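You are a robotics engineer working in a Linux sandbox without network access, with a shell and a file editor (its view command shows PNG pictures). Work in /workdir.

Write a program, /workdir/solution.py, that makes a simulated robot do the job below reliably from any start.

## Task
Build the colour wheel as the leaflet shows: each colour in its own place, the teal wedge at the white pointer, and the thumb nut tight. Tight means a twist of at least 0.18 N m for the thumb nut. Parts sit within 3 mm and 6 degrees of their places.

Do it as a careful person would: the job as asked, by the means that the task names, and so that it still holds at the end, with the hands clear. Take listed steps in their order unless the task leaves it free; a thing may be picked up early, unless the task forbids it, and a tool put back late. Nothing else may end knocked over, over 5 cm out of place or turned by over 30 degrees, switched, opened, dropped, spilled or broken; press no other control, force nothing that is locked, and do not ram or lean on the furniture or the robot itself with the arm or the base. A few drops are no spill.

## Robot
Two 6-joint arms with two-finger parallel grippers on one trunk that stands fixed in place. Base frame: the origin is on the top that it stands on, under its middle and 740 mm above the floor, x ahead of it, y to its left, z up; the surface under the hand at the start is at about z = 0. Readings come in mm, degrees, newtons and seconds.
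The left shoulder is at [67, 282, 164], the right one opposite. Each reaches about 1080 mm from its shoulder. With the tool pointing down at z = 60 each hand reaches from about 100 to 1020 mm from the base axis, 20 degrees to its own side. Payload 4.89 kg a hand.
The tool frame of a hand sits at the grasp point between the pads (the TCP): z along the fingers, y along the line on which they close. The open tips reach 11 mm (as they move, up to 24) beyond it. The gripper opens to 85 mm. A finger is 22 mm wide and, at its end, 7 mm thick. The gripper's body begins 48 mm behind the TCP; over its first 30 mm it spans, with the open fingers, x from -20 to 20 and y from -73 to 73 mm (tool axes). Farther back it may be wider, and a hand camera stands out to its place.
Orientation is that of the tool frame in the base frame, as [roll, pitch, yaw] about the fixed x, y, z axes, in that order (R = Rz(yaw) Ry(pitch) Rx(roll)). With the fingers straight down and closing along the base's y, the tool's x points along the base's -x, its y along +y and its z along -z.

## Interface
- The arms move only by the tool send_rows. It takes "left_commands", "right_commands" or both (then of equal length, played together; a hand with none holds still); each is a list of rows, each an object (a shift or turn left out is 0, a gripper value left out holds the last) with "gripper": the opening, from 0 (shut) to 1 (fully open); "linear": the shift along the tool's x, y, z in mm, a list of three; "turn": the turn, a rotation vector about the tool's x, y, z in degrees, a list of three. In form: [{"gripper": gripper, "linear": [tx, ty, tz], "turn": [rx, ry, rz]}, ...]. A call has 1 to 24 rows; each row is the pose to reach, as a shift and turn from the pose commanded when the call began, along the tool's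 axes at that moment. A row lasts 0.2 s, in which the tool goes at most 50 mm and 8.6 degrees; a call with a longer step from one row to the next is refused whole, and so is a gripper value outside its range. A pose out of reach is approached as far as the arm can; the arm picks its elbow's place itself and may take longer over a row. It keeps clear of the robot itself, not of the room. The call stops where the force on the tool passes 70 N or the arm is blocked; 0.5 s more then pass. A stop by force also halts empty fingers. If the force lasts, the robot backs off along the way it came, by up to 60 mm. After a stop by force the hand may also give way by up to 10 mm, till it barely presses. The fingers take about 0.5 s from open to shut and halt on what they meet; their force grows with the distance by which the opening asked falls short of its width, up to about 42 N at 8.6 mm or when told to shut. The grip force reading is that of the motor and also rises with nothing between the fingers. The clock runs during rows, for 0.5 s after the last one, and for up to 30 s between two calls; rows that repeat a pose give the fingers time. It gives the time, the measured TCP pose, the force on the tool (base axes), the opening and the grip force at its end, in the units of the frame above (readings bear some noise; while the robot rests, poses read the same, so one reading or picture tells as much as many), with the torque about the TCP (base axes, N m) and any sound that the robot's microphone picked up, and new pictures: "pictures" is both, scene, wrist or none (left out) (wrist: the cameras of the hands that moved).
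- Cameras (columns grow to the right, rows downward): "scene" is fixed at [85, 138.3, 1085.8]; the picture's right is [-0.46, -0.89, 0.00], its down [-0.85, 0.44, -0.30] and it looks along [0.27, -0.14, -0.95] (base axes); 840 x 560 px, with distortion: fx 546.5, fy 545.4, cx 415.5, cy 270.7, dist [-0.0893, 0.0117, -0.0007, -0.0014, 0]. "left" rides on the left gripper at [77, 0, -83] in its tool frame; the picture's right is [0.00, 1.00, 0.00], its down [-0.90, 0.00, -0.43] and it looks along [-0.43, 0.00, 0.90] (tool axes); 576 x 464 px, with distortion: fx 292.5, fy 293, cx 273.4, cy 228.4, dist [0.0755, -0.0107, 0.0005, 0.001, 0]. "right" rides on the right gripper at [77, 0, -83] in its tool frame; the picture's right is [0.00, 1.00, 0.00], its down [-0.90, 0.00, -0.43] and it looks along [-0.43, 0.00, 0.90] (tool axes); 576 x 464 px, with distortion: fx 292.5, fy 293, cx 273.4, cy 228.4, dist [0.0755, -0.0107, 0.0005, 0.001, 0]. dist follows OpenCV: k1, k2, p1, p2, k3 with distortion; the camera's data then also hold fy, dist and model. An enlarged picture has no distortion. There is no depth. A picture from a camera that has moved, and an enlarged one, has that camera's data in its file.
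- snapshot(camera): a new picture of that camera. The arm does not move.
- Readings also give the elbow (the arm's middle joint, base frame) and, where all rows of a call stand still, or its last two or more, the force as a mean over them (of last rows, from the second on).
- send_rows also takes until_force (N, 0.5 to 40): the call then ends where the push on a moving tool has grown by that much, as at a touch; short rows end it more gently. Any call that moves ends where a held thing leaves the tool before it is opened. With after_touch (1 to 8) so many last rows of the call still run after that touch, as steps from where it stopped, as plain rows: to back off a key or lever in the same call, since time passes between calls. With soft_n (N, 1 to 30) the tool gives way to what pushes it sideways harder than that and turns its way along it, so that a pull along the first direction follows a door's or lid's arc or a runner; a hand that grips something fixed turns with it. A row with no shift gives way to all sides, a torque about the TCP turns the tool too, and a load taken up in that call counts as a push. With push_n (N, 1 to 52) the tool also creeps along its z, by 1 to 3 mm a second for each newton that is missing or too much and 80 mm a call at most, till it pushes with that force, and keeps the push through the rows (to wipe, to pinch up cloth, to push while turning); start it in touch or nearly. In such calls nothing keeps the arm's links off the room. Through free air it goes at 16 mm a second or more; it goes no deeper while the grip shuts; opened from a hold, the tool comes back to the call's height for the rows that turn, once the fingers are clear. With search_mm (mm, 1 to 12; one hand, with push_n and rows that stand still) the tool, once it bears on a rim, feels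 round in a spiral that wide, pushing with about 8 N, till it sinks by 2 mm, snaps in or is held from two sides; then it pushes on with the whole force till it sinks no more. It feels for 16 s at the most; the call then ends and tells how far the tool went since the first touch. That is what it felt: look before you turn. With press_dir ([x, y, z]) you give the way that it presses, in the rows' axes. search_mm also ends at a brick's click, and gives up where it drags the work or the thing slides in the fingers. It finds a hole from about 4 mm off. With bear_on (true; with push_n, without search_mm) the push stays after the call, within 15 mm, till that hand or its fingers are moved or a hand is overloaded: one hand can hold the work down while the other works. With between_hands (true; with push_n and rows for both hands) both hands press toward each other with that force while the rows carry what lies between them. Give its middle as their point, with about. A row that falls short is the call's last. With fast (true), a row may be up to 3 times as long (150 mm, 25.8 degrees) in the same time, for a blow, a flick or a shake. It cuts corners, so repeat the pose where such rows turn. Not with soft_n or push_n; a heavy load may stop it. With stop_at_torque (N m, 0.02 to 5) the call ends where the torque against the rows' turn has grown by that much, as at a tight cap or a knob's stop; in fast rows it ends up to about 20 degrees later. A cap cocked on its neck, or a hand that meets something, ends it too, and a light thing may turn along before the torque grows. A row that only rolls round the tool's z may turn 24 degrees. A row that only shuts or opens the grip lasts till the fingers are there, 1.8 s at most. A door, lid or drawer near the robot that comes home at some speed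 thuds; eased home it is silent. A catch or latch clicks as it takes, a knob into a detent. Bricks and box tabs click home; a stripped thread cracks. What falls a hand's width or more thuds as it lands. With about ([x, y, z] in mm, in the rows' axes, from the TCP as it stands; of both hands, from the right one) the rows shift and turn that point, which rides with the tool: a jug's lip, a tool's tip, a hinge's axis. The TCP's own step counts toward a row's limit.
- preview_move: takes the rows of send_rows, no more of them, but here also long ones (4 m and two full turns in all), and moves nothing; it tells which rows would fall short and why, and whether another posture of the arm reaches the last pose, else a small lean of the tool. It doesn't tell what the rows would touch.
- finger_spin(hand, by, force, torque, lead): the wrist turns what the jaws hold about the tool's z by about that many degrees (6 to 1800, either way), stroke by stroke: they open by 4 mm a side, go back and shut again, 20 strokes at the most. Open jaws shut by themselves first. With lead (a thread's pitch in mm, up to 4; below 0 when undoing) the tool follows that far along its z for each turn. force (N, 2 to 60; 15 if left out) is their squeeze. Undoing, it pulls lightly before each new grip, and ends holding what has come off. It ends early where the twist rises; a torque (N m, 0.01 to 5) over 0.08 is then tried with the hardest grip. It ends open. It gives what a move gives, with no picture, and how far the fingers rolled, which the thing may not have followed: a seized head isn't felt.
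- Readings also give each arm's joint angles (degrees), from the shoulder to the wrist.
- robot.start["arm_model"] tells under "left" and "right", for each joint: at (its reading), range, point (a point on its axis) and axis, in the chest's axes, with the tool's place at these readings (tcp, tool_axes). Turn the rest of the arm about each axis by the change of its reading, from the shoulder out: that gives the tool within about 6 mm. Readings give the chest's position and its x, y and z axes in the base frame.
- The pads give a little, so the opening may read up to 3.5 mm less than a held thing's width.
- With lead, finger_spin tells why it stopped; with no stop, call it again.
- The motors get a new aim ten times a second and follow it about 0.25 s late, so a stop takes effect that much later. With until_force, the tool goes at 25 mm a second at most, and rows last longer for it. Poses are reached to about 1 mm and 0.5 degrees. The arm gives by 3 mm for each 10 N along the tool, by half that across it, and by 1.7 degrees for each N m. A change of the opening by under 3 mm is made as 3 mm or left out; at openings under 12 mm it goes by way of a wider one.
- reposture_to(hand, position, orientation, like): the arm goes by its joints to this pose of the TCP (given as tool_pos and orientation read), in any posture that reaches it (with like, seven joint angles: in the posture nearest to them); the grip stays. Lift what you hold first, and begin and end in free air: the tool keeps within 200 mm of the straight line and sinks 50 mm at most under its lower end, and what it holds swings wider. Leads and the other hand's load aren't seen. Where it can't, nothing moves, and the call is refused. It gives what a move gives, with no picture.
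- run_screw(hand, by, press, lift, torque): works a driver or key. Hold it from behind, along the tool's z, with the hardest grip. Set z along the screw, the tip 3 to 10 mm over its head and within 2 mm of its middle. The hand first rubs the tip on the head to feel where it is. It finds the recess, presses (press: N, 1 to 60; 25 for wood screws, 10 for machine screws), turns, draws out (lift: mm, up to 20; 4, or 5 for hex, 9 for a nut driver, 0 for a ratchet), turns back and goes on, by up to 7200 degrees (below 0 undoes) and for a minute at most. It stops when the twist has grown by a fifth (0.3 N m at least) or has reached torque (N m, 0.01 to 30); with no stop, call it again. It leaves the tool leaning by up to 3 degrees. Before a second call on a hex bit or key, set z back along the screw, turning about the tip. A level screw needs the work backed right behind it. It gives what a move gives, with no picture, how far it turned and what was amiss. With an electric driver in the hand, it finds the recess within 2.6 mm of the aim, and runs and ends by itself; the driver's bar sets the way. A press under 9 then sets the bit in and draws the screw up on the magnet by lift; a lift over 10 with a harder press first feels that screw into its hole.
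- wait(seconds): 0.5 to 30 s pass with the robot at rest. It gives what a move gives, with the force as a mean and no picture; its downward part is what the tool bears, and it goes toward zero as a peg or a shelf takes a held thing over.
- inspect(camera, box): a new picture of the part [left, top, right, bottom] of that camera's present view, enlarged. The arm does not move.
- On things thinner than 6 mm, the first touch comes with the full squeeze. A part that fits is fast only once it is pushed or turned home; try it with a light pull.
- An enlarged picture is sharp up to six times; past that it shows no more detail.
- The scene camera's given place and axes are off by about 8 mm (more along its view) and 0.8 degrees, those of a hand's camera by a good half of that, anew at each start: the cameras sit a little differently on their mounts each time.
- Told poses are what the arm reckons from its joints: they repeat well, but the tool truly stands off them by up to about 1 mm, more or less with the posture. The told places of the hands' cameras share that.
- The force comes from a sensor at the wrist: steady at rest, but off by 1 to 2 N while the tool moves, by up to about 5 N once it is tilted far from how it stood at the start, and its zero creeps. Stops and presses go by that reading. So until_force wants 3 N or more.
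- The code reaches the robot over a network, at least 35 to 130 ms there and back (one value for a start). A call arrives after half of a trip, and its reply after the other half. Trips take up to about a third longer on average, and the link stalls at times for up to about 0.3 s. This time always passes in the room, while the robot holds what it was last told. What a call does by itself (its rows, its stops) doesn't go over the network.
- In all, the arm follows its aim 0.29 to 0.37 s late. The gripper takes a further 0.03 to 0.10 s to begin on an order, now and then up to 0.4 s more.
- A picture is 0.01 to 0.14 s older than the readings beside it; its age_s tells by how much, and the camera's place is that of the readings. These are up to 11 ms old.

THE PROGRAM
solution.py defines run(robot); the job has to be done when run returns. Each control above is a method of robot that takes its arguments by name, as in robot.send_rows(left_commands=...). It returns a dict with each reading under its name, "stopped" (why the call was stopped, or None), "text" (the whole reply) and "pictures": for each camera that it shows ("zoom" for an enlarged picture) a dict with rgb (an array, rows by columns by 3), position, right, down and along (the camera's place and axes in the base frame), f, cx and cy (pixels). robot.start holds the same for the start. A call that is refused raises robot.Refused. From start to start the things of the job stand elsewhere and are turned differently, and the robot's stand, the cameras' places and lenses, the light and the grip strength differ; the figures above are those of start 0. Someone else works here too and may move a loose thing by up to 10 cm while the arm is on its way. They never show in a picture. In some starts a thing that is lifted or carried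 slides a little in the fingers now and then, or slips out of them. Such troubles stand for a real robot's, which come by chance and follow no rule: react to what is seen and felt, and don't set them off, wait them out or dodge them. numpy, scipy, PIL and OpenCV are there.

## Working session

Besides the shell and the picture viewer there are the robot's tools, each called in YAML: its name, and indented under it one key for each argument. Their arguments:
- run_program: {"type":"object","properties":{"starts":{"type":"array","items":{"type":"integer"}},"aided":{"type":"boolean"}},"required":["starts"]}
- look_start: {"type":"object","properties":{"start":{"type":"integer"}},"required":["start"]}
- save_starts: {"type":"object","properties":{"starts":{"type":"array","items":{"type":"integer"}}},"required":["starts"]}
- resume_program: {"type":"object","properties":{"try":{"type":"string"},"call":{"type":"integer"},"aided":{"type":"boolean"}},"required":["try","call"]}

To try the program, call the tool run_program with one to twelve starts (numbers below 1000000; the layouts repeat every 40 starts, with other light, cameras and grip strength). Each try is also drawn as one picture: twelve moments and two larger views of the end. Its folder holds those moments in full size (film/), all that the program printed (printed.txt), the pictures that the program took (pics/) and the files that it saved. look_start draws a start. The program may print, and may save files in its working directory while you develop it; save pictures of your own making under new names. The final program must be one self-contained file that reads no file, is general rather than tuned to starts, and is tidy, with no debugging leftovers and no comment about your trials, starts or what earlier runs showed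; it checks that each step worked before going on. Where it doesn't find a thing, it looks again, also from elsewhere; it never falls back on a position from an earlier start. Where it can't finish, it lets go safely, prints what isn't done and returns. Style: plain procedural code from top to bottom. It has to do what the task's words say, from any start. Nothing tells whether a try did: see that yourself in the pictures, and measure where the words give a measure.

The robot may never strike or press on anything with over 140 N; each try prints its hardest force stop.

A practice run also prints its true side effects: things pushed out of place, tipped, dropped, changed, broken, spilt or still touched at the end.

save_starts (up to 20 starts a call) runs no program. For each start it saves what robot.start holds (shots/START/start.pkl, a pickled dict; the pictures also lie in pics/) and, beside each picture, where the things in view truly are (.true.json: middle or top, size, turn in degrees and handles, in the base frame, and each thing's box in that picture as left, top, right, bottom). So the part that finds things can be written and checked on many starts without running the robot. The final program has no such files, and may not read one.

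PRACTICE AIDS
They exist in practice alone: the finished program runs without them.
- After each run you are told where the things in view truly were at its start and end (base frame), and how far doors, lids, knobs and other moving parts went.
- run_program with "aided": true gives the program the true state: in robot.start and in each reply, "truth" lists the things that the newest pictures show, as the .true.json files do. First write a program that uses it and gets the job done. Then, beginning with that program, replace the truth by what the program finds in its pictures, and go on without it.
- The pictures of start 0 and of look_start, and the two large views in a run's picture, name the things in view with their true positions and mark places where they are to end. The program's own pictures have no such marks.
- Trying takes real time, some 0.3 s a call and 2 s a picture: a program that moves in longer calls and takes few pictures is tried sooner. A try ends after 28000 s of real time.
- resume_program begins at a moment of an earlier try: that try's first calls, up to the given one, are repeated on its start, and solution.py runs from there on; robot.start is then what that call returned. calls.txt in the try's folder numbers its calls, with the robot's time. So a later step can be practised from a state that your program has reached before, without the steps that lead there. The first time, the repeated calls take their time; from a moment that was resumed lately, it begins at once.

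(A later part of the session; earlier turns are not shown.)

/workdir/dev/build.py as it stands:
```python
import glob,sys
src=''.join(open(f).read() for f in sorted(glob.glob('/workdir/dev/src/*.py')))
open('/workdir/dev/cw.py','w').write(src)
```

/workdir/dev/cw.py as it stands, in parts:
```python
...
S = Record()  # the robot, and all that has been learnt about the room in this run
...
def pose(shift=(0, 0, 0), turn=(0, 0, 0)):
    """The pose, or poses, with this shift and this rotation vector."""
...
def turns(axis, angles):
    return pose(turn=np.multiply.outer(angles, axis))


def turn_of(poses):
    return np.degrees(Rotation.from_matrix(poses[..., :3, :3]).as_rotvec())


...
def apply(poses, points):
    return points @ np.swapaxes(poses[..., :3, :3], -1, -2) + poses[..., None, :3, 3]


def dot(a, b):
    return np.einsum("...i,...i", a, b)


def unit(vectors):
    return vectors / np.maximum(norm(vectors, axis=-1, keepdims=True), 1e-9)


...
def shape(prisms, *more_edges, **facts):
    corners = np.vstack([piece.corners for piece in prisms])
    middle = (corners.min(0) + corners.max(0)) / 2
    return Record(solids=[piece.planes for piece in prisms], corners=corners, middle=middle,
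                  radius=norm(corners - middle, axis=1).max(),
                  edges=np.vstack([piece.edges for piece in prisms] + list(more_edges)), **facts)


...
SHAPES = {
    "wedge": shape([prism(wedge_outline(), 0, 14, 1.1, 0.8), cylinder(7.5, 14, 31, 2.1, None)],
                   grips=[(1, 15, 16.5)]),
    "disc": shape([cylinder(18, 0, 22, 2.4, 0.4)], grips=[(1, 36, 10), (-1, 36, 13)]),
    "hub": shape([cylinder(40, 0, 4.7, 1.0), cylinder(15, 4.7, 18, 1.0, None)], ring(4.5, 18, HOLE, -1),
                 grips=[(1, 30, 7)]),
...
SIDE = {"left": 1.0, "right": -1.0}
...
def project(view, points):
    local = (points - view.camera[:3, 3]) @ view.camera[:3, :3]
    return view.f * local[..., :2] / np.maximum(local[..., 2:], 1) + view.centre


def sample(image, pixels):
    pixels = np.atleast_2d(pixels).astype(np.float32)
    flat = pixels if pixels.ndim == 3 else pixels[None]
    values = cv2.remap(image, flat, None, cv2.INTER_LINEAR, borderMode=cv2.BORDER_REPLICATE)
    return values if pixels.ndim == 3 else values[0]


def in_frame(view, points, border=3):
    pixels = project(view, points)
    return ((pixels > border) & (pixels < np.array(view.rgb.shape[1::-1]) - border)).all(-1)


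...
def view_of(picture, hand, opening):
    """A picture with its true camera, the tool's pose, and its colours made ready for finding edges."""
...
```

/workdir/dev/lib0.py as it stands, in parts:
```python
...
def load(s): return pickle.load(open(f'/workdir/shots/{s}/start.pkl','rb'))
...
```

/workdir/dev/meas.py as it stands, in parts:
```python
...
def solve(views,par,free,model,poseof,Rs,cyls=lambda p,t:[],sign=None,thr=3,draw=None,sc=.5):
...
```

run_program:
  starts: [40,42,47,49,50,53,57,60,74,78]
  aided: true

```text
start 40: the program ran to its end; ended at 88 s after 68 calls; force stops 0; side effects: none; picture: runs/010_start40/film.png
truly, at the start (base frame, mm): teal wedge middle [167.0, -247.0, 16.0], turned -100.0 degrees; navy wedge middle [226.0, 247.0, 28.0], turned 128.0 degrees; plum wedge middle [358.0, -244.0, 28.0], turned -110.0 degrees; pink wedge middle [362.0, 230.0, 28.0], turned 90.0 degrees; red wedge middle [185.0, -154.0, 21.0], turned -174.0 degrees; coral wedge middle [457.0, 230.0, 28.0], turned -90.0 degrees; mustard wedge middle [358.0, -151.0, 28.0], turned -65.0 degrees; cream wedge middle [212.0, 347.0, 28.0], turned 95.0 degrees; brown wedge middle [463.0, -150.0, 28.0], turned 90.0 degrees; sage wedge middle [357.0, 325.0, 28.0], turned -80.0 degrees; black sample disc middle [445.0, 420.0, 23.0], turned -90.0 degrees; gold sample disc middle [460.0, 325.0, 23.0], turned -90.0 degrees; hub plate middle [465.0, -260.0, 21.0], turned -90.0 degrees; steel washer middle [330.0, -345.0, 22.0], turned -90.0 degrees; thumb nut middle [248.0, -368.0, 26.0], turned 96.0 degrees; colour leaflet middle [631.0, 40.0, 133.0], turned -90.0 degrees
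truly, at the end (base frame, mm): teal wedge middle [167.0, -247.0, 16.0], turned -100.0 degrees; navy wedge middle [226.0, 247.0, 28.0], turned 128.0 degrees; plum wedge middle [358.0, -244.0, 28.0], turned -110.0 degrees; pink wedge middle [362.0, 230.0, 28.0], turned 90.0 degrees; red wedge middle [185.0, -154.0, 21.0], turned -174.0 degrees; coral wedge middle [457.0, 230.0, 28.0], turned -90.0 degrees; mustard wedge middle [358.0, -151.0, 28.0], turned -65.0 degrees; cream wedge middle [212.0, 347.0, 28.0], turned 95.0 degrees; brown wedge middle [463.0, -150.0, 28.0], turned 90.0 degrees; sage wedge middle [357.0, 325.0, 28.0], turned -80.0 degrees; black sample disc middle [445.0, 420.0, 23.0], turned -90.0 degrees; gold sample disc middle [460.0, 325.0, 23.0], turned -90.0 degrees; hub plate middle [465.0, -260.0, 21.0], turned -90.0 degrees; steel washer middle [330.0, -345.0, 22.0], turned -90.0 degrees; thumb nut middle [248.0, -368.0, 26.0], turned 96.0 degrees; corner block middle [305.0, -600.0, 7.0], turned -90.0 degrees

start 42: the program ran to its end; ended at 76 s after 57 calls; force stops 0; side effects: none; picture: runs/010_start42/film.png
truly, at the start (base frame, mm): teal wedge middle [183.0, -261.0, 16.0], turned 16.0 degrees; navy wedge middle [258.0, 229.0, 28.0], turned -65.0 degrees; plum wedge middle [358.0, -244.0, 28.0], turned -110.0 degrees; pink wedge middle [362.0, 230.0, 28.0], turned 90.0 degrees; red wedge middle [258.0, -150.0, 28.0], turned -80.0 degrees; coral wedge middle [458.0, 230.0, 28.0], turned -90.0 degrees; mustard wedge middle [358.0, -151.0, 28.0], turned -65.0 degrees; cream wedge middle [233.0, 343.0, 28.0], turned 81.0 degrees; brown wedge middle [462.0, -150.0, 28.0], turned 90.0 degrees; sage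 wedge middle [358.0, 325.0, 28.0], turned -80.0 degrees; white sample disc middle [355.0, 420.0, 23.0], turned -90.0 degrees; grey sample disc middle [268.0, 479.0, 19.0], turned -135.0 degrees; black sample disc middle [445.0, 420.0, 23.0], turned -90.0 degrees; gold sample disc middle [460.0, 325.0, 23.0], turned -90.0 degrees; hub plate middle [465.0, -260.0, 21.0], turned -90.0 degrees; steel washer middle [330.0, -345.0, 22.0], turned -90.0 degrees
truly, at the end (base frame, mm): teal wedge middle [183.0, -261.0, 16.0], turned 16.0 degrees; navy wedge middle [258.0, 229.0, 28.0], turned -65.0 degrees; plum wedge middle [358.0, -244.0, 28.0], turned -110.0 degrees; pink wedge middle [362.0, 230.0, 28.0], turned 90.0 degrees; red wedge middle [258.0, -150.0, 28.0], turned -80.0 degrees; coral wedge middle [458.0, 230.0, 28.0], turned -90.0 degrees; mustard wedge middle [358.0, -151.0, 28.0], turned -65.0 degrees; cream wedge middle [233.0, 343.0, 28.0], turned 81.0 degrees; brown wedge middle [462.0, -150.0, 28.0], turned 90.0 degrees; sage wedge middle [358.0, 325.0, 28.0], turned -80.0 degrees; white sample disc middle [355.0, 420.0, 23.0], turned -90.0 degrees; grey sample disc middle [268.0, 479.0, 19.0], turned -135.0 degrees; black sample disc middle [445.0, 420.0, 23.0], turned -90.0 degrees; gold sample disc middle [460.0, 325.0, 23.0], turned -90.0 degrees; hub plate middle [465.0, -260.0, 21.0], turned -90.0 degrees; steel washer middle [330.0, -345.0, 22.0], turned -90.0 degrees

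start 47: the program ran to its end; ended at 82 s after 66 calls; force stops 0; side effects: none; picture: runs/010_start47/film.png
truly, at the start (base frame, mm): teal wedge middle [232.0, -287.0, 28.0], turned -179.0 degrees; navy wedge middle [170.0, 229.0, 20.0], turned -47.0 degrees; plum wedge middle [358.0, -244.0, 28.0], turned -110.0 degrees; pink wedge middle [362.0, 230.0, 28.0], turned 90.0 degrees; red wedge middle [258.0, -150.0, 28.0], turned -80.0 degrees; coral wedge middle [458.0, 230.0, 28.0], turned -90.0 degrees; mustard wedge middle [358.0, -151.0, 28.0], turned -65.0 degrees; cream wedge middle [187.0, 337.0, 21.0], turned -21.0 degrees; brown wedge middle [478.0, -147.0, 28.0], turned 12.0 degrees; sage wedge middle [358.0, 325.0, 28.0], turned -80.0 degrees; white sample disc middle [316.0, 483.0, 17.0], turned 117.0 degrees; grey sample disc middle [180.0, 429.0, 18.0], turned 94.0 degrees; black sample disc middle [445.0, 420.0, 23.0], turned -90.0 degrees; gold sample disc middle [460.0, 325.0, 23.0], turned -90.0 degrees; hub plate middle [465.0, -260.0, 21.0], turned -90.0 degrees; steel washer middle [330.0, -345.0, 22.0], turned -90.0 degrees
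truly, at the end (base frame, mm): teal wedge middle [232.0, -287.0, 28.0], turned -179.0 degrees; navy wedge middle [170.0, 229.0, 20.0], turned -47.0 degrees; plum wedge middle [358.0, -244.0, 28.0], turned -110.0 degrees; pink wedge middle [362.0, 230.0, 28.0], turned 90.0 degrees; red wedge middle [258.0, -150.0, 28.0], turned -80.0 degrees; coral wedge middle [458.0, 230.0, 28.0], turned -90.0 degrees; mustard wedge middle [358.0, -151.0, 28.0], turned -65.0 degrees; cream wedge middle [187.0, 337.0, 21.0], turned -21.0 degrees; brown wedge middle [478.0, -147.0, 28.0], turned 12.0 degrees; sage wedge middle [358.0, 325.0, 28.0], turned -80.0 degrees; white sample disc middle [316.0, 483.0, 17.0], turned 117.0 degrees; black sample disc middle [445.0, 420.0, 23.0], turned -90.0 degrees; gold sample disc middle [460.0, 325.0, 23.0], turned -90.0 degrees; hub plate middle [465.0, -260.0, 21.0], turned -90.0 degrees; steel washer middle [330.0, -345.0, 22.0], turned -90.0 degrees; thumb nut middle [180.0, -396.0, 14.0], turned 177.0 degrees

start 49: the program ran to its end; ended at 75 s after 63 calls; force stops 0; side effects: none; picture: runs/010_start49/film.png
truly, at the start (base frame, mm): teal wedge middle [161.0, -338.0, 16.0], turned -72.0 degrees; navy wedge middle [155.0, 127.0, 16.0], turned -166.0 degrees; plum wedge middle [358.0, -294.0, 28.0], turned -110.0 degrees; pink wedge middle [362.0, 180.0, 28.0], turned 90.0 degrees; red wedge middle [257.0, -212.0, 28.0], turned 163.0 degrees; coral wedge middle [458.0, 180.0, 28.0], turned -90.0 degrees; mustard wedge middle [358.0, -201.0, 28.0], turned -65.0 degrees; cream wedge middle [181.0, 319.0, 16.0], turned 13.0 degrees; brown wedge middle [462.0, -200.0, 28.0], turned 90.0 degrees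; sage wedge middle [358.0, 275.0, 28.0], turned -80.0 degrees; white sample disc middle [195.0, 391.0, 19.0], turned 99.0 degrees; grey sample disc middle [270.0, 342.0, 23.0], turned -33.0 degrees; black sample disc middle [315.0, 431.0, 18.0], turned -8.0 degrees; gold sample disc middle [460.0, 275.0, 23.0], turned -90.0 degrees; hub plate middle [465.0, -310.0, 21.0], turned -90.0 degrees; steel washer middle [330.0, -395.0, 22.0], turned -90.0 degrees
truly, at the end (base frame, mm): teal wedge middle [161.0, -338.0, 16.0], turned -72.0 degrees; navy wedge middle [155.0, 127.0, 16.0], turned -166.0 degrees; plum wedge middle [358.0, -294.0, 28.0], turned -110.0 degrees; pink wedge middle [362.0, 180.0, 28.0], turned 90.0 degrees; red wedge middle [257.0, -212.0, 28.0], turned 163.0 degrees; coral wedge middle [458.0, 180.0, 28.0], turned -90.0 degrees; mustard wedge middle [358.0, -201.0, 28.0], turned -65.0 degrees; cream wedge middle [181.0, 319.0, 16.0], turned 13.0 degrees; brown wedge middle [462.0, -200.0, 28.0], turned 90.0 degrees; sage wedge middle [358.0, 275.0, 28.0], turned -80.0 degrees; white sample disc middle [195.0, 391.0, 19.0], turned 99.0 degrees; black sample disc middle [315.0, 431.0, 18.0], turned -8.0 degrees; gold sample disc middle [460.0, 275.0, 23.0], turned -90.0 degrees; hub plate middle [465.0, -310.0, 21.0], turned -90.0 degrees; steel washer middle [330.0, -395.0, 22.0], turned -90.0 degrees; thumb nut middle [282.0, -419.0, 26.0], turned 11.0 degrees

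start 50: the program ran to its end; ended at 98 s after 68 calls; force stops 0; side effects: none; picture: runs/010_start50/film.png
truly, at the start (base frame, mm): teal wedge middle [167.0, -120.0, 20.0], turned -56.0 degrees; navy wedge middle [258.0, 429.0, 28.0], turned -65.0 degrees; plum wedge middle [358.0, -44.0, 28.0], turned -110.0 degrees; pink wedge middle [362.0, 430.0, 28.0], turned 90.0 degrees; red wedge middle [166.0, 33.0, 16.0], turned -109.0 degrees; coral wedge middle [458.0, 430.0, 28.0], turned -90.0 degrees; mustard wedge middle [358.0, 49.0, 28.0], turned -65.0 degrees; cream wedge middle [171.0, 557.0, 21.0], turned 95.0 degrees; brown wedge middle [462.0, 50.0, 28.0], turned 90.0 degrees; sage wedge middle [358.0, 525.0, 28.0], turned -80.0 degrees; white sample disc middle [355.0, 620.0, 23.0], turned -90.0 degrees; grey sample disc middle [219.0, 657.0, 23.0], turned -108.0 degrees; black sample disc middle [445.0, 620.0, 23.0], turned -90.0 degrees; gold sample disc middle [460.0, 525.0, 23.0], turned -90.0 degrees; hub plate middle [465.0, -60.0, 21.0], turned -90.0 degrees; steel washer middle [330.0, -145.0, 22.0], turned -90.0 degrees
truly, at the end (base frame, mm): teal wedge middle [167.0, -120.0, 20.0], turned -56.0 degrees; plum wedge middle [358.0, -44.0, 28.0], turned -110.0 degrees; pink wedge middle [362.0, 430.0, 28.0], turned 90.0 degrees; red wedge middle [166.0, 33.0, 16.0], turned -109.0 degrees; coral wedge middle [458.0, 430.0, 28.0], turned -90.0 degrees; mustard wedge middle [358.0, 49.0, 28.0], turned -65.0 degrees; cream wedge middle [171.0, 557.0, 21.0], turned 95.0 degrees; brown wedge middle [462.0, 50.0, 28.0], turned 90.0 degrees; sage wedge middle [358.0, 525.0, 28.0], turned -80.0 degrees; white sample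 disc middle [355.0, 620.0, 23.0], turned -90.0 degrees; grey sample disc middle [219.0, 657.0, 23.0], turned -108.0 degrees; black sample disc middle [445.0, 620.0, 23.0], turned -90.0 degrees; gold sample disc middle [460.0, 525.0, 23.0], turned -90.0 degrees; hub plate middle [465.0, -60.0, 21.0], turned -90.0 degrees; steel washer middle [330.0, -145.0, 22.0], turned -90.0 degrees; thumb nut middle [246.0, -217.0, 14.0], turned -142.0 degrees

start 53: the program ran to its end; ended at 82 s after 58 calls; force stops 0; side effects: none; picture: runs/010_start53/film.png
truly, at the start (base frame, mm): teal wedge middle [134.0, 100.0, 24.0], turned 46.0 degrees; navy wedge middle [144.0, 585.0, 25.0], turned 133.0 degrees; plum wedge middle [308.0, 106.0, 28.0], turned -110.0 degrees; pink wedge middle [312.0, 580.0, 28.0], turned 90.0 degrees; red wedge middle [165.0, 208.0, 28.0], turned 167.0 degrees; coral wedge middle [398.0, 579.0, 28.0], turned 90.0 degrees; mustard wedge middle [308.0, 199.0, 28.0], turned -65.0 degrees; cream wedge middle [155.0, 723.0, 28.0], turned -12.0 degrees; brown wedge middle [421.0, 210.0, 28.0], turned 10.0 degrees; sage wedge middle [308.0, 675.0, 28.0], turned -80.0 degrees; white sample disc middle [305.0, 770.0, 23.0], turned -90.0 degrees; grey sample disc middle [238.0, 814.0, 23.0], turned -47.0 degrees; black sample disc middle [142.0, 827.0, 17.0], turned 52.0 degrees; gold sample disc middle [410.0, 675.0, 23.0], turned -90.0 degrees; hub plate middle [415.0, 90.0, 21.0], turned -90.0 degrees; steel washer middle [280.0, 5.0, 22.0], turned -90.0 degrees
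truly, at the end (base frame, mm): teal wedge middle [134.0, 100.0, 24.0], turned 46.0 degrees; navy wedge middle [144.0, 585.0, 25.0], turned 133.0 degrees; plum wedge middle [308.0, 106.0, 28.0], turned -110.0 degrees; pink wedge middle [312.0, 580.0, 28.0], turned 90.0 degrees; red wedge middle [165.0, 208.0, 28.0], turned 167.0 degrees; coral wedge middle [398.0, 579.0, 28.0], turned 90.0 degrees; mustard wedge middle [308.0, 199.0, 28.0], turned -65.0 degrees; cream wedge middle [155.0, 723.0, 28.0], turned -12.0 degrees; brown wedge middle [421.0, 210.0, 28.0], turned 10.0 degrees; sage wedge middle [308.0, 675.0, 28.0], turned -80.0 degrees; white sample disc middle [305.0, 770.0, 23.0], turned -90.0 degrees; grey sample disc middle [238.0, 814.0, 23.0], turned -47.0 degrees; black sample disc middle [142.0, 827.0, 17.0], turned 52.0 degrees; gold sample disc middle [410.0, 675.0, 23.0], turned -90.0 degrees; hub plate middle [415.0, 90.0, 21.0], turned -90.0 degrees; steel washer middle [280.0, 5.0, 22.0], turned -90.0 degrees

start 57: the program ran to its end; ended at 85 s after 71 calls; force stops 0; side effects: none; picture: runs/010_start57/film.png
truly, at the start (base frame, mm): teal wedge middle [186.0, -280.0, 22.0], turned -27.0 degrees; navy wedge middle [167.0, 169.0, 16.0], turned 38.0 degrees; plum wedge middle [358.0, -244.0, 28.0], turned -110.0 degrees; pink wedge middle [362.0, 230.0, 28.0], turned 90.0 degrees; red wedge middle [184.0, -164.0, 23.0], turned -105.0 degrees; coral wedge middle [458.0, 230.0, 28.0], turned -90.0 degrees; mustard wedge middle [358.0, -151.0, 28.0], turned -65.0 degrees; cream wedge middle [172.0, 329.0, 16.0], turned -178.0 degrees; brown wedge middle [454.0, -142.0, 28.0], turned 25.0 degrees; sage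 wedge middle [358.0, 325.0, 28.0], turned -80.0 degrees; white sample disc middle [304.0, 483.0, 17.0], turned -55.0 degrees; grey sample disc middle [231.0, 406.0, 23.0], turned -80.0 degrees; black sample disc middle [289.0, 421.0, 23.0], turned 80.0 degrees; gold sample disc middle [460.0, 325.0, 23.0], turned -90.0 degrees; hub plate middle [465.0, -260.0, 21.0], turned -90.0 degrees; steel washer middle [330.0, -345.0, 22.0], turned -90.0 degrees
truly, at the end (base frame, mm): teal wedge middle [186.0, -280.0, 22.0], turned -27.0 degrees; navy wedge middle [167.0, 169.0, 16.0], turned 38.0 degrees; plum wedge middle [358.0, -244.0, 28.0], turned -110.0 degrees; pink wedge middle [362.0, 230.0, 28.0], turned 90.0 degrees; red wedge middle [184.0, -164.0, 23.0], turned -105.0 degrees; coral wedge middle [458.0, 230.0, 28.0], turned -90.0 degrees; mustard wedge middle [358.0, -151.0, 28.0], turned -65.0 degrees; cream wedge middle [172.0, 329.0, 16.0], turned -178.0 degrees; brown wedge middle [454.0, -142.0, 28.0], turned 25.0 degrees; sage wedge middle [358.0, 325.0, 28.0], turned -80.0 degrees; white sample disc middle [304.0, 483.0, 17.0], turned -55.0 degrees; grey sample disc middle [231.0, 406.0, 23.0], turned -80.0 degrees; black sample disc middle [289.0, 421.0, 23.0], turned 80.0 degrees; gold sample disc middle [460.0, 325.0, 23.0], turned -90.0 degrees; hub plate middle [465.0, -260.0, 21.0], turned -90.0 degrees; steel washer middle [330.0, -345.0, 22.0], turned -90.0 degrees

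start 60: the program ran to its end; ended at 86 s after 68 calls; force stops 0; side effects: none; picture: runs/010_start60/film.png
truly, at the start (base frame, mm): teal wedge middle [178.0, -256.0, 22.0], turned 138.0 degrees; navy wedge middle [172.0, 156.0, 22.0], turned -90.0 degrees; plum wedge middle [358.0, -244.0, 28.0], turned -110.0 degrees; pink wedge middle [362.0, 230.0, 28.0], turned 90.0 degrees; red wedge middle [258.0, -150.0, 28.0], turned -80.0 degrees; coral wedge middle [458.0, 230.0, 28.0], turned -90.0 degrees; mustard wedge middle [358.0, -151.0, 28.0], turned -65.0 degrees; cream wedge middle [258.0, 326.0, 28.0], turned -110.0 degrees; brown wedge middle [462.0, -150.0, 28.0], turned 90.0 degrees; sage wedge middle [358.0, 325.0, 28.0], turned -80.0 degrees; grey sample disc middle [277.0, 402.0, 23.0], turned 176.0 degrees; black sample disc middle [445.0, 420.0, 23.0], turned -90.0 degrees; gold sample disc middle [460.0, 325.0, 23.0], turned -90.0 degrees; hub plate middle [465.0, -260.0, 21.0], turned -90.0 degrees; steel washer middle [330.0, -345.0, 22.0], turned -90.0 degrees; thumb nut middle [227.0, -440.0, 14.0], turned -94.0 degrees
truly, at the end (base frame, mm): teal wedge middle [178.0, -256.0, 22.0], turned 138.0 degrees; navy wedge middle [172.0, 156.0, 22.0], turned -90.0 degrees; plum wedge middle [358.0, -244.0, 28.0], turned -110.0 degrees; pink wedge middle [362.0, 230.0, 28.0], turned 90.0 degrees; red wedge middle [258.0, -150.0, 28.0], turned -80.0 degrees; coral wedge middle [458.0, 230.0, 28.0], turned -90.0 degrees; mustard wedge middle [358.0, -151.0, 28.0], turned -65.0 degrees; cream wedge middle [258.0, 326.0, 28.0], turned -110.0 degrees; brown wedge middle [462.0, -150.0, 28.0], turned 90.0 degrees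; sage wedge middle [358.0, 325.0, 28.0], turned -80.0 degrees; white sample disc middle [182.0, 407.0, 18.0], turned 89.0 degrees; grey sample disc middle [277.0, 402.0, 23.0], turned 176.0 degrees; black sample disc middle [445.0, 420.0, 23.0], turned -90.0 degrees; gold sample disc middle [460.0, 325.0, 23.0], turned -90.0 degrees; hub plate middle [465.0, -260.0, 21.0], turned -90.0 degrees; steel washer middle [330.0, -345.0, 22.0], turned -90.0 degrees

start 74: the program ran to its end; ended at 77 s after 60 calls; force stops 0; side effects: none; picture: runs/010_start74/film.png
truly, at the start (base frame, mm): teal wedge middle [206.0, -256.0, 28.0], turned 164.0 degrees; navy wedge middle [208.0, 179.0, 28.0], turned -65.0 degrees; plum wedge middle [308.0, -294.0, 28.0], turned -110.0 degrees; pink wedge middle [312.0, 180.0, 28.0], turned 90.0 degrees; red wedge middle [117.0, -205.0, 16.0], turned 14.0 degrees; coral wedge middle [407.0, 180.0, 28.0], turned -90.0 degrees; mustard wedge middle [308.0, -201.0, 28.0], turned -65.0 degrees; cream wedge middle [110.0, 288.0, 16.0], turned -134.0 degrees; brown wedge middle [413.0, -200.0, 28.0], turned 90.0 degrees; sage wedge middle [307.0, 275.0, 28.0], turned -80.0 degrees; white sample disc middle [305.0, 370.0, 23.0], turned -90.0 degrees; grey sample disc middle [238.0, 417.0, 23.0], turned 6.0 degrees; black sample disc middle [395.0, 370.0, 23.0], turned -90.0 degrees; gold sample disc middle [249.0, 358.0, 23.0], turned 79.0 degrees; hub plate middle [415.0, -310.0, 21.0], turned -90.0 degrees; steel washer middle [280.0, -395.0, 22.0], turned -90.0 degrees
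truly, at the end (base frame, mm): teal wedge middle [206.0, -256.0, 28.0], turned 164.0 degrees; navy wedge middle [208.0, 179.0, 28.0], turned -65.0 degrees; plum wedge middle [308.0, -294.0, 28.0], turned -110.0 degrees; pink wedge middle [312.0, 180.0, 28.0], turned 90.0 degrees; coral wedge middle [407.0, 180.0, 28.0], turned -90.0 degrees; mustard wedge middle [308.0, -201.0, 28.0], turned -65.0 degrees; cream wedge middle [110.0, 288.0, 16.0], turned -134.0 degrees; brown wedge middle [413.0, -200.0, 28.0], turned 90.0 degrees; sage wedge middle [307.0, 275.0, 28.0], turned -80.0 degrees; black sample disc middle [395.0, 370.0, 23.0], turned -90.0 degrees; hub plate middle [415.0, -310.0, 21.0], turned -90.0 degrees; steel washer middle [280.0, -395.0, 22.0], turned -90.0 degrees; thumb nut middle [234.0, -478.0, 14.0], turned -110.0 degrees; corner block middle [255.0, -650.0, 7.0], turned -90.0 degrees; corner block middle [195.0, -650.0, 7.0], turned -90.0 degrees; short moulding middle [345.0, -660.0, 6.0], turned -90.0 degrees

start 78: the program ran to its end; ended at 84 s after 68 calls; force stops 0; side effects: none; picture: runs/010_start78/film.png
truly, at the start (base frame, mm): teal wedge middle [166.0, -261.0, 20.0], turned -59.0 degrees; navy wedge middle [258.0, 229.0, 28.0], turned -65.0 degrees; plum wedge middle [358.0, -244.0, 28.0], turned -110.0 degrees; pink wedge middle [362.0, 230.0, 28.0], turned 90.0 degrees; red wedge middle [225.0, -156.0, 28.0], turned 128.0 degrees; coral wedge middle [478.0, 248.0, 28.0], turned -83.0 degrees; mustard wedge middle [382.0, -146.0, 28.0], turned 176.0 degrees; cream wedge middle [273.0, 325.0, 28.0], turned 6.0 degrees; brown wedge middle [462.0, -150.0, 28.0], turned 90.0 degrees; sage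 wedge middle [358.0, 325.0, 28.0], turned -80.0 degrees; white sample disc middle [250.0, 462.0, 23.0], turned -160.0 degrees; grey sample disc middle [181.0, 412.0, 18.0], turned 86.0 degrees; black sample disc middle [445.0, 420.0, 23.0], turned -90.0 degrees; gold sample disc middle [312.0, 403.0, 23.0], turned 96.0 degrees; hub plate middle [465.0, -260.0, 21.0], turned -90.0 degrees; steel washer middle [330.0, -345.0, 22.0], turned -90.0 degrees
truly, at the end (base frame, mm): teal wedge middle [166.0, -261.0, 20.0], turned -59.0 degrees; navy wedge middle [258.0, 229.0, 28.0], turned -65.0 degrees; plum wedge middle [358.0, -244.0, 28.0], turned -110.0 degrees; pink wedge middle [362.0, 230.0, 28.0], turned 90.0 degrees; red wedge middle [225.0, -156.0, 28.0], turned 128.0 degrees; coral wedge middle [478.0, 248.0, 28.0], turned -83.0 degrees; mustard wedge middle [382.0, -146.0, 28.0], turned 176.0 degrees; cream wedge middle [273.0, 325.0, 28.0], turned 6.0 degrees; brown wedge middle [462.0, -150.0, 28.0], turned 90.0 degrees; sage wedge middle [358.0, 325.0, 28.0], turned -80.0 degrees; white sample disc middle [250.0, 462.0, 23.0], turned -160.0 degrees; grey sample disc middle [181.0, 412.0, 18.0], turned 86.0 degrees; black sample disc middle [445.0, 420.0, 23.0], turned -90.0 degrees; gold sample disc middle [312.0, 403.0, 23.0], turned 96.0 degrees; hub plate middle [465.0, -260.0, 21.0], turned -90.0 degrees; steel washer middle [330.0, -345.0, 22.0], turned -90.0 degrees
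```

```bash
cd /workdir; cat runs/010_*/printed.txt; python3 - <<'E'
import pickle,cv2,numpy as np,glob
D=pickle.load(open('runs/010_start47/shots.pkl','rb'))
V=[v for v in D['views'] if v['tag']!='cal']+[v for v in D['views'] if v['tag']=='cal'][:3]
ims=[cv2.resize(v['p']['rgb'],(320,256),interpolation=cv2.INTER_AREA) for v in V][:16]
while len(ims)<16: ims.append(ims[0]*0)
cv2.imwrite('dev/a.png',np.vstack([np.hstack(ims[i:i+4]) for i in range(0,16,4)])[...,::-1])
for f in sorted(glob.glob('runs/010*/shots.pkl')):
    D=pickle.load(open(f,'rb')); print(f[5:16],len(D['truth']),[(t['centre'],t['tilt']) for n,t in D['truth'].items() if 'nut' in n], [ (n,t['centre'],t['size']) for n,t in D['truth'].items() if not any(k in n for k in('wedge','disc','nut','hub','washer','leaflet'))][:0])
E
```

```text
010_start40 20 [([248.0, -368.0, 26.0], 0)] []
010_start42 16 [] []
010_start47 16 [] []
010_start49 16 [] []
010_start50 16 [] []
010_start53 16 [] []
010_start57 16 [] []
010_start60 17 [([227.0, -440.0, 14.0], 0)] []
010_start74 16 [] []
010_start78 16 [] []
```

View /workdir/dev/a.png

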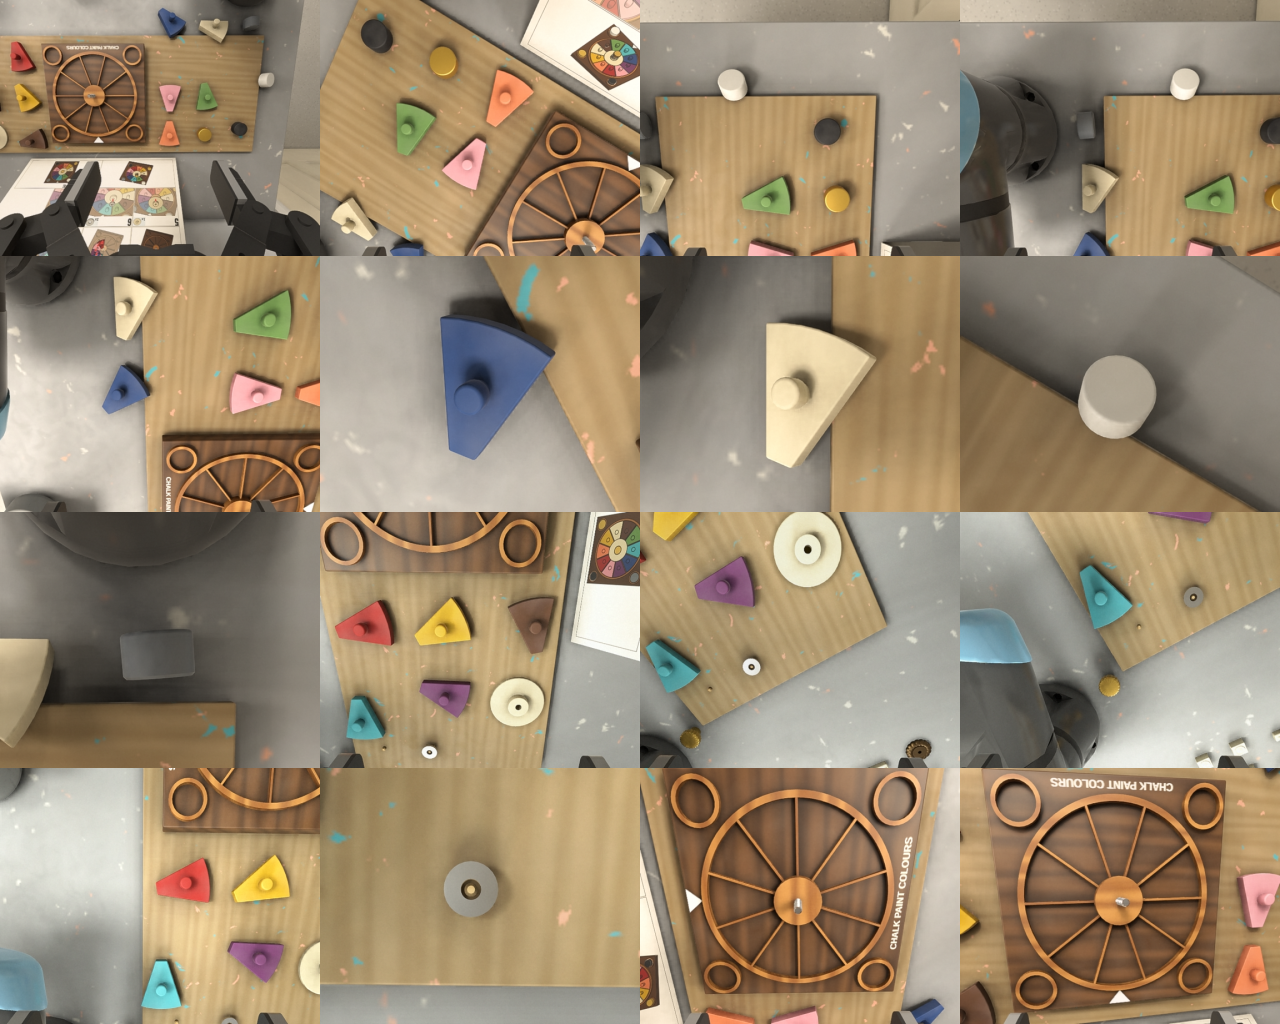

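```bash
cd /workdir/dev/src && cat > d_fit.py <<'E'


# ---------------------------------------------------------------- fitting a shape to a picture

FAINT = 0.009  # an edge's least change of tone for each pixel


def behind(planes, points, eye, grow):
    """Which points a convex solid, grown by so much, hides from the eye."""
    a, b = points @ planes[:, :3].T - planes[:, 3] - grow, eye @ planes[:, :3].T - planes[:, 3] - grow
    crossing = a / np.where(a == b, 1e-9, a - b)
    enter = np.where(a > 0, np.where(b < a, crossing, np.inf), 0).max(1)
    return enter < np.where((a <= 0) & (b > 0), crossing, 1).min(1)


def in_sight(view, points, screens=()):
    """Which points are in the picture, and hidden neither by the fingers nor by the screening things."""
    seen = in_frame(view, points)
    groups = [(view.tool @ inv(S.skew_in_tool[view.hand]) if False else view.tool, view.fingers)]
    for at, solids in groups + [(thing.pose, SHAPES[thing.kind].solids) for thing in screens]:
        local, eye = apply(inv(at), points), apply(inv(at), view.camera[:3, 3])
        for planes in solids:
            seen &= ~behind(planes, local, eye, 0.4)
    return seen


def outline(view, edges, at):
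    """Where edge samples show from this camera, the direction across each, and its weight."""
    corner, wall, cap, rounding = edges[:, :3], edges[:, 3:6], edges[:, 6:9], edges[:, 9:10]
    centre = corner - rounding * (wall + cap)
    sight = unit((view.camera[:3, 3] - at[:3, 3]) @ at[:3, :3] - centre)
    a, b = dot(sight, wall), dot(sight, cap)
    contour = (a > 0) != (b > 0)
    weight = np.where(contour, 1, edges[:, 10] * (a > 0))
    use = weight > 0
    wall, cap, sight, a, b = wall[use], cap[use], sight[use], a[use, None], b[use, None]
    bulge = unit(np.where(contour[use, None], np.abs(b) * wall + np.abs(a) * cap, wall + cap))
    across = unit(b * wall - a * cap - (b * a - a * b) * sight)
    across = unit(np.cross(np.cross(wall, cap), sight))
    across *= np.sign(dot(across, wall))[:, None]
    return apply(at, centre[use] + rounding[use] * bulge), across @ at[:3, :3].T, weight[use]


def open_edges(view, kind, at, screens=()):
    """The edge samples of a shape that nothing hides."""
    edges, eye = SHAPES[kind].edges, apply(inv(at), view.camera[:3, 3])
    seen = in_sight(view, apply(at, edges[:, :3]), screens)
    for planes in SHAPES[kind].solids:
        seen &= ~behind(planes, edges[:, :3], eye, -0.3)
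    return edges[seen]


def nearest_edges(view, points, across, reach, pixel, falling):
    """How far across from each point the picture has an edge, and how sure that edge is."""
    offsets = np.linspace(-reach, reach, 21)
    step = reach / 10 / pixel
    tones = view.tones[int(step > 0.9) + int(step > 1.9)]
    profile = sample(tones, project(view, points[:, None] + offsets[:, None] * across[:, None]))
    change = profile[:, 2:] - profile[:, :-2]
    slope = norm(change, axis=2) / (2 * min(step, 1))
    if falling:
        slope *= change[..., 0] < 0
    before, here, after = slope[:, :-2], slope[:, 1:-1], slope[:, 2:]
    merit = np.sqrt(here) * ((here >= before) & (here >= after)) * np.exp(-(offsets[2:-2] / reach) ** 2)
    best = np.arange(len(points)), merit.argmax(1)
    before, here, after = before[best], here[best] * (merit[best] > 0), after[best]
    between = np.clip(0.5 * (before - after) / np.minimum(before - 2 * here + after, -1e-6), -1, 1)
    return offsets[2:-2][best[1]] + between * reach / 10, here ** 2 / (here ** 2 + FAINT ** 2)


def fit(view, kind, guess, reach, slack=(8, 15), screens=()):
    """The pose near guess at which the shape's edges lie on those of the picture, and the share that do.

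    Edges are sought within reach; slack is how far the guess may be off, as a shift and as a turn.
    """
    at, pivot = guess, pose(SHAPES[kind].middle)
    pixel = norm(guess[:3, 3] - view.camera[:3, 3]) / view.f
    finest = max(3 * pixel, 1.0)
    stiffness = np.repeat([1 / slack[0], 1 / np.radians(slack[1])], 3) ** 2
    for k, reach in enumerate(np.r_[np.geomspace(max(reach, finest), finest, 5), finest]):
        if k % 3 == 0:
            edges = open_edges(view, kind, at, screens)
        points, across, weight = outline(view, edges, at)
        if len(points) < 12:
            return guess, 0.0
        offset, sure = nearest_edges(view, points, across, reach, pixel, kind == "wheel")
        centre = (at @ pivot)[:3, 3]
        levers = np.c_[across, np.cross(points - centre, across)]
        drift = np.r_[centre - (guess @ pivot)[:3, 3], np.radians(turn_of(at @ inv(guess)))]
        change = np.zeros(6)
        for scale in reach * np.array([0.5, 0.25, 0.15, 0.12]):
            trust = weight * sure / (scale ** 2 + (offset - levers @ change) ** 2) / 4
            change = np.linalg.solve(levers.T * trust @ levers + np.diag(stiffness),
                                     levers.T @ (trust * offset) - stiffness * drift)
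        at = pose(centre + change[:3], np.degrees(change[3:])) @ pose(-centre) @ at
    along = unit(np.cross(across, points - view.camera[:3, 3]))
    on_edge = points + offset[:, None] * across
    squares = [(np.subtract(*sample(view.tones[0], project(view, on_edge + np.multiply.outer((1, -1), pixel * way))))
                ** 2).sum(1) for way in (across, along)]
    aligned = np.clip((squares[0] - 2 * squares[1]) / (squares[0] + squares[1] + 1e-9), 0, 1)
    close = np.exp(-((offset - levers @ change) / (0.25 + 0.8 * pixel)) ** 2)
    return at, float((weight * sure * aligned * close).sum() / weight.sum())


# ---------------------------------------------------------------- finding shapes in a picture

def edge_map(view, height, grain):
    """The picture's edges as seen straight down on a level plane: twice their angle, as complex numbers."""
    eye, size = view.camera[:3, 3], np.array(view.rgb.shape[1::-1])
    rays = np.c_[(np.array([[0, 0], [0, 1], [1, 0], [1, 1]]) * size - view.centre) / view.f, np.ones(4)]
    rays = rays @ view.camera[:3, :3].T
    corners = eye + rays * ((eye[2] - height) / np.maximum(-rays[:, 2], 0.6 * norm(rays, axis=1)))[:, None]
    xs, ys = (np.arange(corners[:, k].min(), corners[:, k].max(), grain) for k in (0, 1))
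    grid = np.stack([*np.meshgrid(xs, ys), np.full((len(ys), len(xs)), height)], -1)
    tones = sample(view.tones[0], project(view, grid))
    dx, dy = (cv2.Sobel(tones, cv2.CV_32F, k, 1 - k, scale=1 / 8) for k in (1, 0))
    power = (dx * dx + dy * dy).sum(2)
    field = np.dstack([(dx * dx - dy * dy).sum(2), 2 * (dx * dy).sum(2)])
    field /= (power + FAINT ** 2 + 0.5 * cv2.GaussianBlur(power, (0, 0), 3))[..., None]
    field = cv2.GaussianBlur(field * in_frame(view, grid)[..., None], (0, 0), 1.1)
    return Record(field=field[..., 0] + 1j * field[..., 1], corner=grid[0, 0], grain=grain, eye=eye)


def on_map(chart, points):
    """The map's cells (column, row) in which these points show."""
    level = chart.eye + (points - chart.eye) * ((chart.corner[2] - chart.eye[2]) / (points - chart.eye)[..., 2:])
    return (level - chart.corner)[..., :2] / chart.grain


def peaks(chart, edges, yaws, least, most):
    """The poses in the map's plane at which a flat outline, turned by one of the yaws, matches best."""
    size = [cv2.getOptimalDFTSize(n + 40) for n in chart.field.shape]
    spectrum = np.fft.fft2(chart.field, size)
    scores = []
    for turn in turns(Z, yaws):
        cells = np.rint(apply(turn, edges[:, :3]) / chart.grain).astype(int)
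        stencil = np.zeros(size, np.complex64)
        np.add.at(stencil, (cells[:, 1] % size[0], cells[:, 0] % size[1]), (apply(turn, edges[:, 3:6]) @ (1, 1j, 0)) ** 2)
        scores.append(np.fft.ifft2(spectrum * np.fft.fft2(stencil).conj()).real / len(edges))
    best, which = np.max(scores, 0).astype(np.float32), np.argmax(scores, 0)
    rows, columns = np.nonzero((best > least) & (best == cv2.dilate(best, np.ones((15, 15)))))
    order = np.argsort(-best[rows, columns])[:most]
    return [(pose(chart.corner + chart.grain * np.array([c, r, 0]), yaws[which[r, c]] * Z), best[r, c])
            for r, c in zip(rows[order], columns[order])]
E
sed -i 's/groups = \[(view.tool @ inv(S.skew_in_tool\[view.hand\]) if False else view.tool, view.fingers)\]/groups = [(view.tool, view.fingers)]/; /across = unit(b \* wall - a \* cap/d' d_fit.py
cd /workdir; python3 dev/build.py; cat > dev/tv.py <<'E'
import pickle,glob,time,sys
import cw
from cw import *
def loadrun(f):
    D=pickle.load(open(f,'rb')); S.mount=D['mount']; S.skew={h:np.eye(4) for h in SIDE}; S.things=[]; S.wheel=Record(kind='wheel',pose=pose(D['B'])); return D
def V(v): return view_of(v['p'],v['hand'],v['opening'])
def draw(view,items,scale=1):
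    im=cv2.resize(view.rgb,None,fx=scale,fy=scale,interpolation=cv2.INTER_CUBIC)
    for kind,at,txt in items:
        P,a,w=outline(view,open_edges(view,kind,at),at)
        for p,ww in zip((project(view,P)+.5)*scale-.5,w): cv2.circle(im,(int(p[0]*16),int(p[1]*16)),12,(0,255,0) if ww==1 else (255,0,255),-1,cv2.LINE_AA,4)
        c=project(view,at[:3,3])*scale; cv2.putText(im,txt,(int(c[0])-30,int(c[1])+40),0,.5,(255,255,255),3); cv2.putText(im,txt,(int(c[0])-30,int(c[1])+40),0,.5,(0,0,200),1)
    return im
def sheet(ims,cols,w=None,name='/workdir/dev/a.png'):
    if w: ims=[cv2.resize(i,(w,int(w*.8)),interpolation=cv2.INTER_AREA) for i in ims]
    else: ims=[cv2.resize(i,ims[0].shape[1::-1]) for i in ims]
    while len(ims)%cols: ims.append(ims[0]*0)
    cv2.imwrite(name,np.vstack([np.hstack(ims[i:i+cols]) for i in range(0,len(ims),cols)])[...,::-1])
E
cd dev; python3 - <<'E'
from tv import *
np.set_printoptions(precision=2,suppress=True,linewidth=170)
for f in sorted(glob.glob('../runs/010*/shots.pkl')):
    D=loadrun(f); v=V(D['views'][0]); t=time.time()
    ch=edge_map(v,43.5,1.5); pk=peaks(ch,SHAPES['wheel'].edges,np.arange(-90,90,4),.05,2)
    at,sc=fit(v,'wheel',pk[0][0]@pose(-43.5*Z),6)
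    print(f[8:19],[round(float(p[1]),2) for p in pk],at[:3,3]-D['B'],turn_of(at),round(sc,2),round(time.time()-t,1),end=' | ')
    print([round(fit(V(u),'wheel',S.wheel.pose,10)[1],2) for u in D['views'] if u['tag']=='cal'])
E
```

```text
010_start40 [0.5, 0.15] [ 1.17 -3.35 -0.68] [ 0.01 -0.1   0.07] 0.89 1.2 | [0.93, 0.93, 0.94, 0.93, 0.95, 0.95, 0.94, 0.95]
010_start42 [0.47, 0.15] [-5.01  0.61 -6.29] [ 0.04  0.12 -0.71] 0.92 1.0 | [0.93, 0.93, 0.94, 0.94, 0.93, 0.45, 0.91, 0.92]
010_start47 [0.43, 0.15] [  8.36  -3.66 -12.53] [-0.22 -0.3   0.34] 0.9 1.1 | [0.94, 0.94, 0.94, 0.29, 0.95, 0.95, 0.94, 0.95]
010_start49 [0.5, 0.15] [ 4.74 -4.27 -1.09] [ 0.01 -0.28 -0.07] 0.93 1.0 | [0.94, 0.94, 0.95, 0.95, 0.92, 0.91, 0.91, 0.92]
010_start50 [0.52, 0.14] [-2.75 -0.93  7.46] [0.01 0.1  0.74] 0.9 1.0 | [0.94, 0.95, 0.94, 0.94, 0.95, 0.95, 0.94, 0.96]
010_start53 [0.25, 0.13] [2.15 3.93 0.8 ] [ 0.51 -0.21  0.17] 0.9 1.0 | [0.93, 0.93, 0.93, 0.93]
010_start57 [0.51, 0.14] [ 0.39 -2.07  3.01] [ 0.26  0.02 -0.19] 0.87 1.1 | [0.89, 0.9, 0.91, 0.91, 0.94, 0.94, 0.92, 0.94]
010_start60 [0.51, 0.15] [ 3.14  2.97 -1.53] [ 0.55 -0.56 -0.25] 0.92 0.9 | [0.94, 0.94, 0.95, 0.94, 0.95, 0.95, 0.92, 0.94]
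010_start74 [0.47, 0.14] [-3.55 -9.85  5.08] [-0.09 -0.44  0.02] 0.92 1.0 | [0.5, 0.33, 0.28, 0.94, 0.94, 0.94, 0.92, 0.94]
010_start78 [0.48, 0.16] [-2.79  3.29  2.71] [ 0.32 -0.05  0.12] 0.92 0.9 | [0.95, 0.94, 0.94, 0.95, 0.95, 0.95, 0.94, 0.95]
```

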